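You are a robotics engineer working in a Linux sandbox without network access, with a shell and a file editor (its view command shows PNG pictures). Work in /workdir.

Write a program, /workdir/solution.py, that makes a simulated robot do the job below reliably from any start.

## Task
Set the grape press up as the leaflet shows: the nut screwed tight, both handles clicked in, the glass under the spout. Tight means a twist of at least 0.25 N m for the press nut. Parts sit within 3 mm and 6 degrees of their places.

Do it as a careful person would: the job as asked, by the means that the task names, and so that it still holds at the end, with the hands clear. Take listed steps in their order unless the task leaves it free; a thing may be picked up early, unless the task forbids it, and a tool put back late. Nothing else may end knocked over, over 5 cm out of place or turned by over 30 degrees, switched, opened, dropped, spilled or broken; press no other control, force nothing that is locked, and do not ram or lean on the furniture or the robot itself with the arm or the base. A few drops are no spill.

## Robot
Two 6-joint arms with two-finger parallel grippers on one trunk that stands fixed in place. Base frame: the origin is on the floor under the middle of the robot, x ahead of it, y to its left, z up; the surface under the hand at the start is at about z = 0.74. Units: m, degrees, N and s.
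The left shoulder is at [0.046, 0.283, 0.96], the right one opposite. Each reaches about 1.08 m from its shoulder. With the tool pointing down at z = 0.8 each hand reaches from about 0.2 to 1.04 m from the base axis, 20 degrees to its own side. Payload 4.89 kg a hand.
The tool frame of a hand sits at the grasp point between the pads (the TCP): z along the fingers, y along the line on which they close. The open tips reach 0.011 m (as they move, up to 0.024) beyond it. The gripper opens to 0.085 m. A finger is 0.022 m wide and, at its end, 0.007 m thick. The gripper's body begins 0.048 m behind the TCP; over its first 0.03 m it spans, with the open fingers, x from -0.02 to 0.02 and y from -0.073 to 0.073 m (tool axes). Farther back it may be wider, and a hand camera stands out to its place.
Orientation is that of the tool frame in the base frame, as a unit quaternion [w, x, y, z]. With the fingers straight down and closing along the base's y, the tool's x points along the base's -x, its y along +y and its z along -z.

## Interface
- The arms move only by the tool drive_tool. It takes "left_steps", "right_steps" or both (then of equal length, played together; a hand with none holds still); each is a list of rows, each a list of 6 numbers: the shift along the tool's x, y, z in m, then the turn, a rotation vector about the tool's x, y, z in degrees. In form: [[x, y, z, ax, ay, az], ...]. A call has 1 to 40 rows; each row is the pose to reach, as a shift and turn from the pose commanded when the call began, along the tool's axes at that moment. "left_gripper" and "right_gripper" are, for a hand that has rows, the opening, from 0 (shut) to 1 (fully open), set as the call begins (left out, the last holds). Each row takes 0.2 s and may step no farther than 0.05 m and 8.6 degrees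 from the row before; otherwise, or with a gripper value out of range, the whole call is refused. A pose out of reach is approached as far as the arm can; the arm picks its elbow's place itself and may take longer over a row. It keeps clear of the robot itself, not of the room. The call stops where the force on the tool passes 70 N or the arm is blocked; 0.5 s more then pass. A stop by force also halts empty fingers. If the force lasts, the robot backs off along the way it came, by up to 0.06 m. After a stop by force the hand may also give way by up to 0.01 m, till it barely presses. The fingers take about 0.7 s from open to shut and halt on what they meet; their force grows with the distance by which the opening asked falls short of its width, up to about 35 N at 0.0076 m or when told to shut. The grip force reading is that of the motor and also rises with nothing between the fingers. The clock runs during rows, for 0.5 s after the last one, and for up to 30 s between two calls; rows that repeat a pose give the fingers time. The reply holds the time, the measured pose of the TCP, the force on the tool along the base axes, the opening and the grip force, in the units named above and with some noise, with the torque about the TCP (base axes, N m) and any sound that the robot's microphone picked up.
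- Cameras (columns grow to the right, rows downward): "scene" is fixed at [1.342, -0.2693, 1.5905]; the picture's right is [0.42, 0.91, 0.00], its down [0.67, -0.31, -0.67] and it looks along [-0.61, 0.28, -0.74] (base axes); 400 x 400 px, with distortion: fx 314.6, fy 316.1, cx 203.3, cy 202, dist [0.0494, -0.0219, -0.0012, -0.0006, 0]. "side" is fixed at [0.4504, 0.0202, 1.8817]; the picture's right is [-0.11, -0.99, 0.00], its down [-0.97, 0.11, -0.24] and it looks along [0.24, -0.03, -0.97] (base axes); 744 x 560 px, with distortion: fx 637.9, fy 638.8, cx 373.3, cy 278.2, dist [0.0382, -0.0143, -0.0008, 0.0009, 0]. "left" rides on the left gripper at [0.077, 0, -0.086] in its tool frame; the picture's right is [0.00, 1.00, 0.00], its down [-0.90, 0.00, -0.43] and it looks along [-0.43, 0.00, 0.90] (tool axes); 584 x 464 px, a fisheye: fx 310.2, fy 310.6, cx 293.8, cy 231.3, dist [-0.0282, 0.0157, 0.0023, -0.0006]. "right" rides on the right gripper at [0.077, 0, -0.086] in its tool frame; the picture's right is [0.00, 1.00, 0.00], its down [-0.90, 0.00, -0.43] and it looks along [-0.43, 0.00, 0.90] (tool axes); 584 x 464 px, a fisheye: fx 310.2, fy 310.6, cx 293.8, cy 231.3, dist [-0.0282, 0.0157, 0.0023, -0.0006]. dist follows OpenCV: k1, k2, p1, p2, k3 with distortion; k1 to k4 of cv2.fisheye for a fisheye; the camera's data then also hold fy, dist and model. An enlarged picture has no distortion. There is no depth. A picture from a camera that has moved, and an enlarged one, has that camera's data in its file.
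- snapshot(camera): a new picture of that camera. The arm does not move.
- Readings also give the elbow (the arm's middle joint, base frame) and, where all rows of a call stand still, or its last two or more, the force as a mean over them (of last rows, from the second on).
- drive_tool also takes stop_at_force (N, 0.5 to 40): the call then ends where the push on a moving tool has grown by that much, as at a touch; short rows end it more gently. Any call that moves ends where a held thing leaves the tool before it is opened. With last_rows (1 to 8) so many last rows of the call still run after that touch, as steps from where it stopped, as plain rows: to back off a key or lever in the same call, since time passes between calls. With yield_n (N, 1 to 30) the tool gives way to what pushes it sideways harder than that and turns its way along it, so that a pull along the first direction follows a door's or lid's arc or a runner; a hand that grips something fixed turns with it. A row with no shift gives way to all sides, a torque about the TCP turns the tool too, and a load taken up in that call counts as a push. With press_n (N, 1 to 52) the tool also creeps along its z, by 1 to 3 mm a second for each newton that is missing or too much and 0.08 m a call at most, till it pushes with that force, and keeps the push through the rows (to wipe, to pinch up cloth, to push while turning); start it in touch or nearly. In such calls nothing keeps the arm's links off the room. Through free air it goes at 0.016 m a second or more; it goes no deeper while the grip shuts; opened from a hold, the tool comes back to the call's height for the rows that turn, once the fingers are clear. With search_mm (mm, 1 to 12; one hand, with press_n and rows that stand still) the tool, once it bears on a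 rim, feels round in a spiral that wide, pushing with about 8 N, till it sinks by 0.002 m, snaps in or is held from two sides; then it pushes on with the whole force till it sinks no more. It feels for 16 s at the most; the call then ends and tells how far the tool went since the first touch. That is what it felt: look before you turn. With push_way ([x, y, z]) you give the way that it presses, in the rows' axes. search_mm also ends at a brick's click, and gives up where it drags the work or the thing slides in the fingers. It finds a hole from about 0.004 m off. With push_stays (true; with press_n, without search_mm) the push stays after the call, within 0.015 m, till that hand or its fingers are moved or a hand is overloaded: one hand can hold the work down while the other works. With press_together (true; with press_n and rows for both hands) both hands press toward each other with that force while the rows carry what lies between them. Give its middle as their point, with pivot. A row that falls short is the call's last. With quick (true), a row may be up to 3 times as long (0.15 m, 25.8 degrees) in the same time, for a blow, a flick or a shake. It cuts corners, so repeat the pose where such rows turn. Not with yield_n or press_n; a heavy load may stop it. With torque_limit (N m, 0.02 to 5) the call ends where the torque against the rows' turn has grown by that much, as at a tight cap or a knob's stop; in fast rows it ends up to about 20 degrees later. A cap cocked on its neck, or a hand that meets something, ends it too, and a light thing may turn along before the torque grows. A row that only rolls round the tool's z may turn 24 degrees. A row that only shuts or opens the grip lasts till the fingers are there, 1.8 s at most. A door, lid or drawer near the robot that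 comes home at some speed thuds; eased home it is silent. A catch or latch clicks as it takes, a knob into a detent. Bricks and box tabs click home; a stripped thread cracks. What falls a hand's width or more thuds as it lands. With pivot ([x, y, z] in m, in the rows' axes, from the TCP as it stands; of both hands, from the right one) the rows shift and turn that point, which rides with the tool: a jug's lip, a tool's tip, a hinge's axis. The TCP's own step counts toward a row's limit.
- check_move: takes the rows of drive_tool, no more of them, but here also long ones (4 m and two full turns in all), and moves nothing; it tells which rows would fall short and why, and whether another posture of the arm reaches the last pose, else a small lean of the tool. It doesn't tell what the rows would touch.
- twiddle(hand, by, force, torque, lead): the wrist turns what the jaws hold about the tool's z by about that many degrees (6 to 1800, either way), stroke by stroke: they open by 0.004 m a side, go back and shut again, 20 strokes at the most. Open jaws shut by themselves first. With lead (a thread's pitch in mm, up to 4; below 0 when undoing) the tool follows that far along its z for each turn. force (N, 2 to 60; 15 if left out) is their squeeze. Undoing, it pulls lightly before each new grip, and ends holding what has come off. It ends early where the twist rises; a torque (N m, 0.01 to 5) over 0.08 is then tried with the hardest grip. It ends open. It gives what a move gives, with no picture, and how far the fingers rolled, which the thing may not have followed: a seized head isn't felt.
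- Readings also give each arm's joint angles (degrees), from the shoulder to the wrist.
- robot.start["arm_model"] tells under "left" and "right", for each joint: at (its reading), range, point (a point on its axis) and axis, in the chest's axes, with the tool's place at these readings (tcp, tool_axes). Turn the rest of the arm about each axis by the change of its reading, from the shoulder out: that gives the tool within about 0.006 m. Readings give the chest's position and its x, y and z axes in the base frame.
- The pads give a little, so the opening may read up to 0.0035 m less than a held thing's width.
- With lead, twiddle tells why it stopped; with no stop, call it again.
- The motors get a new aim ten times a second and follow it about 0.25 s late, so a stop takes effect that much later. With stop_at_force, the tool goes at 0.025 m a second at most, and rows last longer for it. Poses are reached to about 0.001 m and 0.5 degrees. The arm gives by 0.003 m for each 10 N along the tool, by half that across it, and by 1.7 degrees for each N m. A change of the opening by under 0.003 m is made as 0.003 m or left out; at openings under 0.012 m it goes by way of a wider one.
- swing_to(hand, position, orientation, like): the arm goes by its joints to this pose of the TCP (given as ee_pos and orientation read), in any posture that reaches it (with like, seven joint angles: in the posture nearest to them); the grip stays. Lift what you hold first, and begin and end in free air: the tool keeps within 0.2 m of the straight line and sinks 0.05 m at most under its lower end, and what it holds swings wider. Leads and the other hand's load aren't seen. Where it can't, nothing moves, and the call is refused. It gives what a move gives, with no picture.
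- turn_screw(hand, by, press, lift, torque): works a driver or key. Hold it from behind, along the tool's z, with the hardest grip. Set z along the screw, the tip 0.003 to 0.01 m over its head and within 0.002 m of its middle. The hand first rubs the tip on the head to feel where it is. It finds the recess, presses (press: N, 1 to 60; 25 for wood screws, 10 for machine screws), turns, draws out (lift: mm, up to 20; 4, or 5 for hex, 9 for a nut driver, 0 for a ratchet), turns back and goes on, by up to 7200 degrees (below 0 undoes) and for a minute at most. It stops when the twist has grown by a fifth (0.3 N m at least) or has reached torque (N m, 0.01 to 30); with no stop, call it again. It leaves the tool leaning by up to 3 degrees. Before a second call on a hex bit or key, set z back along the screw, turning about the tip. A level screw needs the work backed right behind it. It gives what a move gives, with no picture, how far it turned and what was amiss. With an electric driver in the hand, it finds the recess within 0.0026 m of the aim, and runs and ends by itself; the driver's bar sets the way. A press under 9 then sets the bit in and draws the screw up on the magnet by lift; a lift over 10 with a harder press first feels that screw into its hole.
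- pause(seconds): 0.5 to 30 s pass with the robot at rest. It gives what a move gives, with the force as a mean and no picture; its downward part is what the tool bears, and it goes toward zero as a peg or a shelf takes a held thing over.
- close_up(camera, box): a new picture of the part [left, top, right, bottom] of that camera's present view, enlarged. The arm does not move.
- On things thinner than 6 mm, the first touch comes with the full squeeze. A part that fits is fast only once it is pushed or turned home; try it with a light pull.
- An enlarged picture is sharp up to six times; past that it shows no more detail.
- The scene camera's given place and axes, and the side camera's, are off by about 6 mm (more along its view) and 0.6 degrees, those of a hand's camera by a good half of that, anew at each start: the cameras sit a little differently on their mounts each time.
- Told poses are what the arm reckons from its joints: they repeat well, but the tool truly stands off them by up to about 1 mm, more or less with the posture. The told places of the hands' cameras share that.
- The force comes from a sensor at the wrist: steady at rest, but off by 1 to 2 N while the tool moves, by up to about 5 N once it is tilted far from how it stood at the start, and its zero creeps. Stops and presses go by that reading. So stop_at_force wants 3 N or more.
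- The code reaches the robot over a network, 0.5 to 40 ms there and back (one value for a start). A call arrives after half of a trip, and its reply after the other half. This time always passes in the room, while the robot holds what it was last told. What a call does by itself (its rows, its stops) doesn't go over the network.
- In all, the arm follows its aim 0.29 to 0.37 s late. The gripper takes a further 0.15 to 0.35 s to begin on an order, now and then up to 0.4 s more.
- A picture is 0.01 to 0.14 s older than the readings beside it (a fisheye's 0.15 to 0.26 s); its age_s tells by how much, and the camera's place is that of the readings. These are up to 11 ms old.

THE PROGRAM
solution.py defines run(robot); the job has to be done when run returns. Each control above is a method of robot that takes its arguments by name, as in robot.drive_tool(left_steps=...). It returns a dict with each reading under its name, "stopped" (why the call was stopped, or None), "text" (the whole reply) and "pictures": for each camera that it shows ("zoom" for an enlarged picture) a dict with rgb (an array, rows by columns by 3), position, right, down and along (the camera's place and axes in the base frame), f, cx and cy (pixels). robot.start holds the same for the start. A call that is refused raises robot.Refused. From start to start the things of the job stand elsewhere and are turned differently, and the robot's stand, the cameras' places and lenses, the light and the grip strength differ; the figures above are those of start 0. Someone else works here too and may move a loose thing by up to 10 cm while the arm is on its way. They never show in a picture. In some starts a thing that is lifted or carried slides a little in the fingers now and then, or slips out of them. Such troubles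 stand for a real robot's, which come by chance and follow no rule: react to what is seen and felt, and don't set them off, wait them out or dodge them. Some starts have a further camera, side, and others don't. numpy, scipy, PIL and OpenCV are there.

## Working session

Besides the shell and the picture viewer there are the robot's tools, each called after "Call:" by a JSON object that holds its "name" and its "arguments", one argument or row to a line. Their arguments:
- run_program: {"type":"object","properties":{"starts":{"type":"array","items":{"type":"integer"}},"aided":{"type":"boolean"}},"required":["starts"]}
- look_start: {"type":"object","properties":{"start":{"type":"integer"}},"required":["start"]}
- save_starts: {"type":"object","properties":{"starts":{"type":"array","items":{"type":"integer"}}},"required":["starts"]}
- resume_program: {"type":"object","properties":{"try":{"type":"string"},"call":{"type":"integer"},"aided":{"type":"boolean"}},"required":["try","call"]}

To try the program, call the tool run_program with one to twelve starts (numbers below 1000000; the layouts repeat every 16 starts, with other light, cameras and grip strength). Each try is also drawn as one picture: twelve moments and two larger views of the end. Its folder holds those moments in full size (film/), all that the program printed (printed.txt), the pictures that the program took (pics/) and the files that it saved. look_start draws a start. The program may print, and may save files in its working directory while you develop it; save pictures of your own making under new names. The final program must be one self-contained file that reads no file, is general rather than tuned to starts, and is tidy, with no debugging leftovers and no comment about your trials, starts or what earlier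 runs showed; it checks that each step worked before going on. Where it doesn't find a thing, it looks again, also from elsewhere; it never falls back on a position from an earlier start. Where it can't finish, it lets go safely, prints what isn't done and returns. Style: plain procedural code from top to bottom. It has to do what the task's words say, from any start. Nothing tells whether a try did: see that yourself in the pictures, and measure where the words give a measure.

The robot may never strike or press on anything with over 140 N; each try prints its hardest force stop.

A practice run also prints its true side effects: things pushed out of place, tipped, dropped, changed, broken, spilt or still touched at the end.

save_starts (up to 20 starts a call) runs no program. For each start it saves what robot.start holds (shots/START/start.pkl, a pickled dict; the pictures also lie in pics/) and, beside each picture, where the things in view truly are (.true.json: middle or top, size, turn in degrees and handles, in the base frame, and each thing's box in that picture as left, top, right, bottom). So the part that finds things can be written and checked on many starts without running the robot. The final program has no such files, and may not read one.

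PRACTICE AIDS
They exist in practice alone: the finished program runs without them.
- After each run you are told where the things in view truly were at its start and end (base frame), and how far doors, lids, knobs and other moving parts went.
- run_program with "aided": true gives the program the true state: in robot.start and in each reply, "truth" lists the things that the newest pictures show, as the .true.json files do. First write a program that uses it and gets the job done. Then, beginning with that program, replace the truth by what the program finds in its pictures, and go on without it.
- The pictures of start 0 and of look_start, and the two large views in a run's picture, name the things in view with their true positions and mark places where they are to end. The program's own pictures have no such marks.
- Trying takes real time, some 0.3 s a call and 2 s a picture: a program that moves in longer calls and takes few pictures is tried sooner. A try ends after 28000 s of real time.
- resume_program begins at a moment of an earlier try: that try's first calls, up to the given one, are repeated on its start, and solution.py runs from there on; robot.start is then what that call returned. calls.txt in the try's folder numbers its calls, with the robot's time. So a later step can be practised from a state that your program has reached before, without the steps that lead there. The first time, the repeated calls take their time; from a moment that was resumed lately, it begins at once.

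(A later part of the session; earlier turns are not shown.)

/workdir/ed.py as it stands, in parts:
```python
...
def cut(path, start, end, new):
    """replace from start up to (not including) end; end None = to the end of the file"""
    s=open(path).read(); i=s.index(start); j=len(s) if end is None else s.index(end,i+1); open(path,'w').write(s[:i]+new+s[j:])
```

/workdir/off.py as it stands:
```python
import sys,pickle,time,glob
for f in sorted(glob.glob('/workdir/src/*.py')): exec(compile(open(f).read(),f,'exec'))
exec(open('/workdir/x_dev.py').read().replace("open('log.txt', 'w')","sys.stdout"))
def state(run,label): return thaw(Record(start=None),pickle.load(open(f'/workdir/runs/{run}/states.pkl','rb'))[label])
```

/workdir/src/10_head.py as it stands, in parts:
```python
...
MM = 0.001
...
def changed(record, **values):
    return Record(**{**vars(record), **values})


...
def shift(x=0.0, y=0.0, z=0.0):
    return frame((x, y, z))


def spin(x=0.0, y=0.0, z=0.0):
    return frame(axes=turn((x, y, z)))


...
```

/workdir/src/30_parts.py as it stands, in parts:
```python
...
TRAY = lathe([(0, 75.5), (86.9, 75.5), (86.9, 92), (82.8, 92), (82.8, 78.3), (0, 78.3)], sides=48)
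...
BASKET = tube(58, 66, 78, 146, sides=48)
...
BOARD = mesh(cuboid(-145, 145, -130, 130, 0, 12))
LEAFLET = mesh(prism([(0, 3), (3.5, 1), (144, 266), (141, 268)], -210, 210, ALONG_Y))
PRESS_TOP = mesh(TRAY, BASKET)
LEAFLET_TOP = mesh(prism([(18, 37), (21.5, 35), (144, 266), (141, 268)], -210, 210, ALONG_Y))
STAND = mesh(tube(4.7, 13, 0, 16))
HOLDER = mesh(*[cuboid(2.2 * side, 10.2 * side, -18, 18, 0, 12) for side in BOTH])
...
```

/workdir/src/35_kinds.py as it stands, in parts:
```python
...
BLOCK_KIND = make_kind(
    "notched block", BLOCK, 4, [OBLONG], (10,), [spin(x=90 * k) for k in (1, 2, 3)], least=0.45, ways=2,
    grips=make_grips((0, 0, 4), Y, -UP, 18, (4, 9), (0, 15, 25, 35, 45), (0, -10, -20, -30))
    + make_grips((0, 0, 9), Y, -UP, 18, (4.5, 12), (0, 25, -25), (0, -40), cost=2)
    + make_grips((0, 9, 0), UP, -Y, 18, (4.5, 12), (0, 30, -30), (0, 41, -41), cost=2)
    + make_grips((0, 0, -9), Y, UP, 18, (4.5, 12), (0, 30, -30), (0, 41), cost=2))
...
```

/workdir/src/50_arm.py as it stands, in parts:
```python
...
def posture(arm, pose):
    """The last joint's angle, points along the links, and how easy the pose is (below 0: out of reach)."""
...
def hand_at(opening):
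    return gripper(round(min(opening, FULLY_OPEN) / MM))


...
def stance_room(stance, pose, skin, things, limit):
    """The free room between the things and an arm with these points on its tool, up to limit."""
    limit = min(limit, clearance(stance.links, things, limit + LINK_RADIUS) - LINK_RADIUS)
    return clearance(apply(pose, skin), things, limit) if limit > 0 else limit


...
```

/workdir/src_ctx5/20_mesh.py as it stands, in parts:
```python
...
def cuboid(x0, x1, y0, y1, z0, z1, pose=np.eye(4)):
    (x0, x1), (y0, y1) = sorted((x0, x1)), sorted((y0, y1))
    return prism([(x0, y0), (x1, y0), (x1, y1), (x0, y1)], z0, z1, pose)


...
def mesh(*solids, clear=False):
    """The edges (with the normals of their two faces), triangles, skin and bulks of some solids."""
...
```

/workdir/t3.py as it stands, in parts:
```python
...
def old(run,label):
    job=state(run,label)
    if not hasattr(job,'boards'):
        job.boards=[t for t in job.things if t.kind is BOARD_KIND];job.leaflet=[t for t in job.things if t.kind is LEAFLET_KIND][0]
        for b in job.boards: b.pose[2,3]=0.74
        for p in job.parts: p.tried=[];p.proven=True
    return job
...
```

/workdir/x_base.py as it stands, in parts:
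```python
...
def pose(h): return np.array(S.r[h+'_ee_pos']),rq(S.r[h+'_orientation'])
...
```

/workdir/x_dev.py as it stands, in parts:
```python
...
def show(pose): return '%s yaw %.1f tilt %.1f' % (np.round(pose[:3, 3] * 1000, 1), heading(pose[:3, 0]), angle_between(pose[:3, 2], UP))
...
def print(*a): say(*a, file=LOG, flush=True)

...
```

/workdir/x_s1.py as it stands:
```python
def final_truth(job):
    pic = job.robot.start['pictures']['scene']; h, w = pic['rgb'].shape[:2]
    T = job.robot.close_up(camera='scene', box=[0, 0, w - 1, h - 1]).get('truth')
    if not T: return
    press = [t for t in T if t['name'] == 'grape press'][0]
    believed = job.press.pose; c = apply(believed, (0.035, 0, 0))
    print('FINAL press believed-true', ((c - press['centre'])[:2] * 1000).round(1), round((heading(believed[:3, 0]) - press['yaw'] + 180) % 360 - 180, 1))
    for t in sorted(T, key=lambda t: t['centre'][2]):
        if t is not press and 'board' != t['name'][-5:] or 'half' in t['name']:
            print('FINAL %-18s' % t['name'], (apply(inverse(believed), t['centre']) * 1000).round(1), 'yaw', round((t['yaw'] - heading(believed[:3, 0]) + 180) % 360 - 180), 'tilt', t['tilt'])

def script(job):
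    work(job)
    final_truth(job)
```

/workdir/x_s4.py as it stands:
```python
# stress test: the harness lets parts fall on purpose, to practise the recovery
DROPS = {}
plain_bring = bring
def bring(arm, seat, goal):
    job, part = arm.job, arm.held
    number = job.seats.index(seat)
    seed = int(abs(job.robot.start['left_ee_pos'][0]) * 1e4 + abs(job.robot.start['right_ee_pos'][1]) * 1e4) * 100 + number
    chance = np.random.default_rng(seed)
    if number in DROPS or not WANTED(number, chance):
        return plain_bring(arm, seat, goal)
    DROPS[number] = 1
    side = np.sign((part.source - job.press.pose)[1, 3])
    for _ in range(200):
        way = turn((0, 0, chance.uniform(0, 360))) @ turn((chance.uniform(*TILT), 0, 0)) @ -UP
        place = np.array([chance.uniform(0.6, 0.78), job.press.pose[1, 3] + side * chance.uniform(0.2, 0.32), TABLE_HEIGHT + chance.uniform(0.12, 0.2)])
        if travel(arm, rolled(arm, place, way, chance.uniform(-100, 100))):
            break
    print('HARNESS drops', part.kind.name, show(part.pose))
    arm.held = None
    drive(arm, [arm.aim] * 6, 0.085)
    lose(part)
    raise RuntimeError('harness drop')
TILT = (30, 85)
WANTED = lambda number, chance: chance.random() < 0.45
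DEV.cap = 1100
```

```bash
cd /workdir && export OMP_NUM_THREADS=1 && cat > t1.py <<'E'
from t3 import *
job=old('019_start22','setback3');arm=job.arms[0]
part=[p for p in job.parts if p.kind is BLOCK_KIND and not p.seat and p.pose[2,2]>0.9][0]
part.pose=part.pose@spin(x=90);print(show(part.pose),[show(b.pose) for b in job.boards],show(job.leaflet.pose))
for g,al in product(BLOCK_KIND.grips,BLOCK_KIND.alike):
    tool=part.pose@al@g.pose
    if tool[2,2]<-0.95:
        print(round(g.cost,1),tool[:3,3].round(3),'ease %.2f'%posture(arm,tool).ease,[(t.kind.name if t.kind else 'table',round(c*1000,1)) for t in job.things if t.pose is not None and t is not part and (c:=stance_room(posture(arm,tool),tool,hand_at(0.024).skin,[t],0.01))<0.003])
E
python t1.py
```

```text
[886.5 295.4 748.7] yaw 78.7 tilt 90.6 ['[722.1 391.7 740. ] yaw 178.9 tilt 0.1', '[ 736.4 -192.8  740. ] yaw -179.7 tilt 0.2'] [927.7 293.8 739.9] yaw -3.6 tilt 0.1
2.9 [0.887 0.295 0.778] ease 1.00 [('leaflet', np.float64(-26.4)), ('parts board', np.float64(1.8))]
2.9 [0.887 0.295 0.778] ease 1.00 [('leaflet', np.float64(-26.4)), ('parts board', np.float64(1.8))]
5.5 [0.895 0.336 0.778] ease 1.00 [('leaflet', np.float64(-31.9))]
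5.5 [0.895 0.336 0.778] ease 1.00 [('leaflet', np.float64(-31.9))]
5.5 [0.879 0.255 0.778] ease 1.00 [('leaflet', np.float64(-20.8)), ('parts board', np.float64(1.8))]
5.5 [0.879 0.255 0.778] ease 1.00 [('leaflet', np.float64(-20.8)), ('parts board', np.float64(1.8))]
2.0 [0.887 0.295 0.77 ] ease 1.00 [('leaflet', np.float64(-26.3)), ('parts board', np.float64(0.1))]
2.0 [0.887 0.295 0.77 ] ease 1.00 [('leaflet', np.float64(-26.3)), ('parts board', np.float64(0.1))]
4.6 [0.895 0.336 0.77 ] ease 1.00 [('leaflet', np.float64(-31.8)), ('parts board', np.float64(2.6))]
4.6 [0.895 0.336 0.77 ] ease 1.00 [('leaflet', np.float64(-31.8)), ('parts board', np.float64(2.6))]
4.6 [0.879 0.255 0.77 ] ease 1.00 [('leaflet', np.float64(-20.8)), ('parts board', np.float64(-3.9))]
4.6 [0.879 0.255 0.77 ] ease 1.00 [('leaflet', np.float64(-20.8)), ('parts board', np.float64(-3.9))]
```

```bash
cd /workdir && export OMP_NUM_THREADS=1 && python - <<'E'
from ed import *
cut('src/30_parts.py','LEAFLET = mesh','STAND = mesh','''SLANT = shift(z=3 * MM) @ spin(y=28)
LEAFLET = changed(mesh(cuboid(0, 4, -210, 210, 0, 300, SLANT)), bulks=mesh(cuboid(-6, 70, -215, 215, 0, 305, SLANT)).bulks)
LEAFLET_TOP = mesh(cuboid(0, 4, -210, 210, 38, 300, SLANT))
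PRESS_TOP = mesh(TRAY, BASKET)
''')
E
sed -i 's/        for p in job.parts: p.tried/        job.leaflet.model=LEAFLET\n        for p in job.parts: p.tried/' t3.py; python t3.py; python - <<'E'
from off import *
print(LEAFLET.corners.round(4)*1000)
E
python build.py x_dev.py x_s1.py x_s4.py && python chk.py
```

```text
aside left 9 cost 3.0 6.6s
across left 9 costs 4.6 2.5 at [0.55 0.42 0.94] ways [-0.61 -0.36 -0.71] [ 0.61  0.35 -0.71] 3.5s
across left 9 costs 2.9 3.1 at [0.55 0.42 0.94] ways [-0.61 -0.36 -0.71] [ 0.61  0.35 -0.71] 3.6s
[[   0.  -210.     3. ]
 [   0.   210.     3. ]
 [   3.5 -210.     1.1]
 [   3.5  210.     1.1]
 [ 140.8 -210.   267.9]
 [ 140.8  210.   267.9]
 [ 144.4 -210.   266. ]
 [ 144.4  210.   266. ]]
unused: ['ALL_KINDS', 'run']
```

```bash
cd /workdir && ls && wc -l src/*
```

```text
ba.py
build.py
c1.py
c2.pkl
c2.py
c3.py
cal.pkl
cal0.pkl
chk.py
d1.py
d10.py
d11.py
d2.py
d3.py
d4.py
d5.py
d6.py
d7.py
d8.py
d9.py
dev.py
ed.py
found0.pkl
found1.pkl
found10.pkl
found11.pkl
found12.pkl
found13.pkl
found14.pkl
found15.pkl
found2.pkl
found3.pkl
found4.pkl
found5.pkl
found6.pkl
found7.pkl
found8.pkl
found9.pkl
h1.py
held.py
held2.pkl
held2.py
lg.py
lst.py
m1.pkl
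m1.py
m2.py
m3.py
m4.pkl
m4.py
m5.py
meas.py
mont.py
o1.txt
o2.txt
off.py
pfit.py
pics
pv.py
rec.py
refits.py
runs
shots
solution.py
src
src_ctx2
src_ctx3
src_ctx4
src_ctx5
start0
t1.py
t2.py
t3.py
tri.py
v
x_base.py
x_dev.py
x_rec.py
x_s1.py
x_s2.py
x_s3.py
x_s4.py
   91 src/10_head.py
  124 src/20_mesh.py
   66 src/30_parts.py
   80 src/35_kinds.py
  174 src/40_fit.py
  170 src/45_search.py
  253 src/50_arm.py
  260 src/60_find.py
  329 src/70_hold.py
  303 src/80_steps.py
 1850 total
```

```bash
cd /workdir && cat x_dev.py x_s1.py x_s4.py build.py lg.py
```

```text
import pickle, base64, zlib, time, traceback, io, types
np.set_printoptions(suppress=True, linewidth=200)
def show(pose): return '%s yaw %.1f tilt %.1f' % (np.round(pose[:3, 3] * 1000, 1), heading(pose[:3, 0]), angle_between(pose[:3, 2], UP))
def step_text(a, b): return '[%s]' % ' '.join('%.1f' % v for v in difference(a, b) * [1000, 1000, 1000, 57, 57, 57])
ALL_KINDS = {k.name: k for k in (PRESS_KIND, LEAFLET_KIND, BOARD_KIND) + SEARCH_ORDER}
DEV = Record(cap=1000, calls=0, pics=[], states={}, last_truth=None, t0=time.time())

say = print
LOG = open('log.txt', 'w')
def print(*a): say(*a, file=LOG, flush=True)

class Proxy:
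    def __init__(self, robot):
        self.real = robot; self.start = robot.start; self.Refused = robot.Refused
    def __getattr__(self, name):
        def call(**k):
            if DEV.calls > DEV.cap: raise ValueError('call cap')
            r = getattr(self.real, name)(**k); DEV.calls += 1
            extra = [l for l in r['text'].split('\n') if not l.startswith(('left_', 'right_', 'chest', 'time', 'truth', 'stopped')) and 'joints allow' not in l]
            if name == 'close_up':
                DEV.last_truth = r.get('truth')
            elif r.get('stopped') and 'as was asked' not in r['stopped'] or extra:
                print('   [%d %s: %s | %s]' % (DEV.calls, name, (r.get('stopped') or '').split('; the commanded')[0], extra))
            return r
        return call

plain_look = look
def look(arm, *a):
    v = plain_look(arm, *a); job = arm.job
    DEV.pics.append(dict(call=DEV.calls, jpg=cv2.imencode('.png', v.rgb)[1], camera=v.camera, f=v.f, centre=v.centre, tool=v.tool, hand=arm.name, mount=arm.mount,
                         opening=arm.opening, truth=DEV.last_truth, held=arm.held.kind.name if arm.held else None, grasp=arm.grasp,
                         things=[(t.kind.name, t.pose) for t in job.things if t.kind and t.pose is not None]))
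    note = ''
    if arm.held and DEV.last_truth:
        pose = v.tool @ arm.grasp; c = apply(pose, arm.held.model.middle)
        t = min(DEV.last_truth, key=lambda t: np.linalg.norm(c - t['centre']))
        note = 'TRUE held off (tool axes) %s tilt %s (thought %.0f)' % (((t['centre'] - c) @ v.tool[:3, :3] * 1000).round(1), t['tilt'], angle_between(pose[:3, 2], UP))
    print('   (pic %d call %d t=%.0f)' % (len(DEV.pics) - 1, DEV.calls, job.reply['time']), note)
    return v

def registry():
    reg = {n: v for n, v in globals().items() if n.isupper() and n != 'DEV' and isinstance(v, Record) or isinstance(v, types.FunctionType)}
    reg['Record'] = Record
    for k in PART_KINDS: reg.update({'%s/%d' % (k.name, i): g for i, g in enumerate(k.grips)})
    return reg

def freeze(job, label):
    names = {id(v): n for n, v in registry().items()}; names[id(job.robot)] = 'robot'
    f = io.BytesIO(); p = pickle.Pickler(f); p.persistent_id = lambda o: names.get(id(o))
    reply, job.reply = job.reply, {k: v for k, v in job.reply.items() if k not in ('pictures', 'truth')}
    p.dump(job); job.reply = reply
    while label in DEV.states: label += 'x'
    DEV.states[label] = dict(calls=DEV.calls, job=f.getvalue()); print('== STATE', label, 'call', DEV.calls, 't', job.reply['time'], 'real', round(time.time() - DEV.t0), 'cpu', round(time.process_time()))
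    pickle.dump(DEV.states, open('states.pkl', 'wb'))

def thaw(robot, st):
    reg = registry(); reg['robot'] = robot
    u = pickle.Unpickler(io.BytesIO(st['job'])); u.persistent_load = reg.__getitem__
    DEV.calls = st['calls']
    return u.load()

def run(robot):
    robot = Proxy(robot)
    try:
        job = thaw(robot, pickle.loads(zlib.decompress(base64.b64decode(STATE)))) if STATE else make_job(robot)
        script(job)
        say('open', len(open_seats(job)))
    except Exception:
        print(traceback.format_exc()); say(traceback.format_exc()[-120:]); freeze(job, 'crash')
    finally:
        pickle.dump(DEV.pics, open('pics.pkl', 'wb'))
def final_truth(job):
    pic = job.robot.start['pictures']['scene']; h, w = pic['rgb'].shape[:2]
    T = job.robot.close_up(camera='scene', box=[0, 0, w - 1, h - 1]).get('truth')
    if not T: return
    press = [t for t in T if t['name'] == 'grape press'][0]
    believed = job.press.pose; c = apply(believed, (0.035, 0, 0))
    print('FINAL press believed-true', ((c - press['centre'])[:2] * 1000).round(1), round((heading(believed[:3, 0]) - press['yaw'] + 180) % 360 - 180, 1))
    for t in sorted(T, key=lambda t: t['centre'][2]):
        if t is not press and 'board' != t['name'][-5:] or 'half' in t['name']:
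            print('FINAL %-18s' % t['name'], (apply(inverse(believed), t['centre']) * 1000).round(1), 'yaw', round((t['yaw'] - heading(believed[:3, 0]) + 180) % 360 - 180), 'tilt', t['tilt'])

def script(job):
    work(job)
    final_truth(job)
# stress test: the harness lets parts fall on purpose, to practise the recovery
DROPS = {}
plain_bring = bring
def bring(arm, seat, goal):
    job, part = arm.job, arm.held
    number = job.seats.index(seat)
    seed = int(abs(job.robot.start['left_ee_pos'][0]) * 1e4 + abs(job.robot.start['right_ee_pos'][1]) * 1e4) * 100 + number
    chance = np.random.default_rng(seed)
    if number in DROPS or not WANTED(number, chance):
        return plain_bring(arm, seat, goal)
    DROPS[number] = 1
    side = np.sign((part.source - job.press.pose)[1, 3])
    for _ in range(200):
        way = turn((0, 0, chance.uniform(0, 360))) @ turn((chance.uniform(*TILT), 0, 0)) @ -UP
        place = np.array([chance.uniform(0.6, 0.78), job.press.pose[1, 3] + side * chance.uniform(0.2, 0.32), TABLE_HEIGHT + chance.uniform(0.12, 0.2)])
        if travel(arm, rolled(arm, place, way, chance.uniform(-100, 100))):
            break
    print('HARNESS drops', part.kind.name, show(part.pose))
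    arm.held = None
    drive(arm, [arm.aim] * 6, 0.085)
    lose(part)
    raise RuntimeError('harness drop')
TILT = (30, 85)
WANTED = lambda number, chance: chance.random() < 0.45
DEV.cap = 1100
"""build.py [tail files] [run_dir:label]"""
import sys,glob,pickle,zlib,base64
s=''.join(open(f).read().rstrip('\n')+'\n\n\n' for f in sorted(glob.glob('/workdir/src/*.py')))
state=None
for f in sys.argv[1:]:
    if ':' in f:
        d,l=f.split(':');st=pickle.load(open(f'/workdir/runs/{d}/states.pkl','rb'))[l];print('resume at call',st['calls'])
        state=base64.b64encode(zlib.compress(pickle.dumps(st))).decode()
    else: s+=open(f).read().rstrip('\n')+'\n\n\n'
if len(sys.argv)>1: s+='STATE = %r\n'%state
open('/workdir/solution.py','w').write(s.rstrip('\n')+'\n')
import sys,re
for r in sys.argv[1:]:
    L=open(f'runs/{r}/log.txt').read().split('\n');print('=====',r)
    pic=''
    for l in L:
        m=re.match(r'   \(pic (\d+)',l)
        if m: pic=m.group(1)
        if l.startswith(('Setback','The ','Not done','Traceback','put down','search')) or 'SLID' in l or 'Error' in l or 'heard' in l and 'snap' not in l: print(pic,l[:170])
    print([l for l in L if l.startswith('== STATE')][-1])
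```

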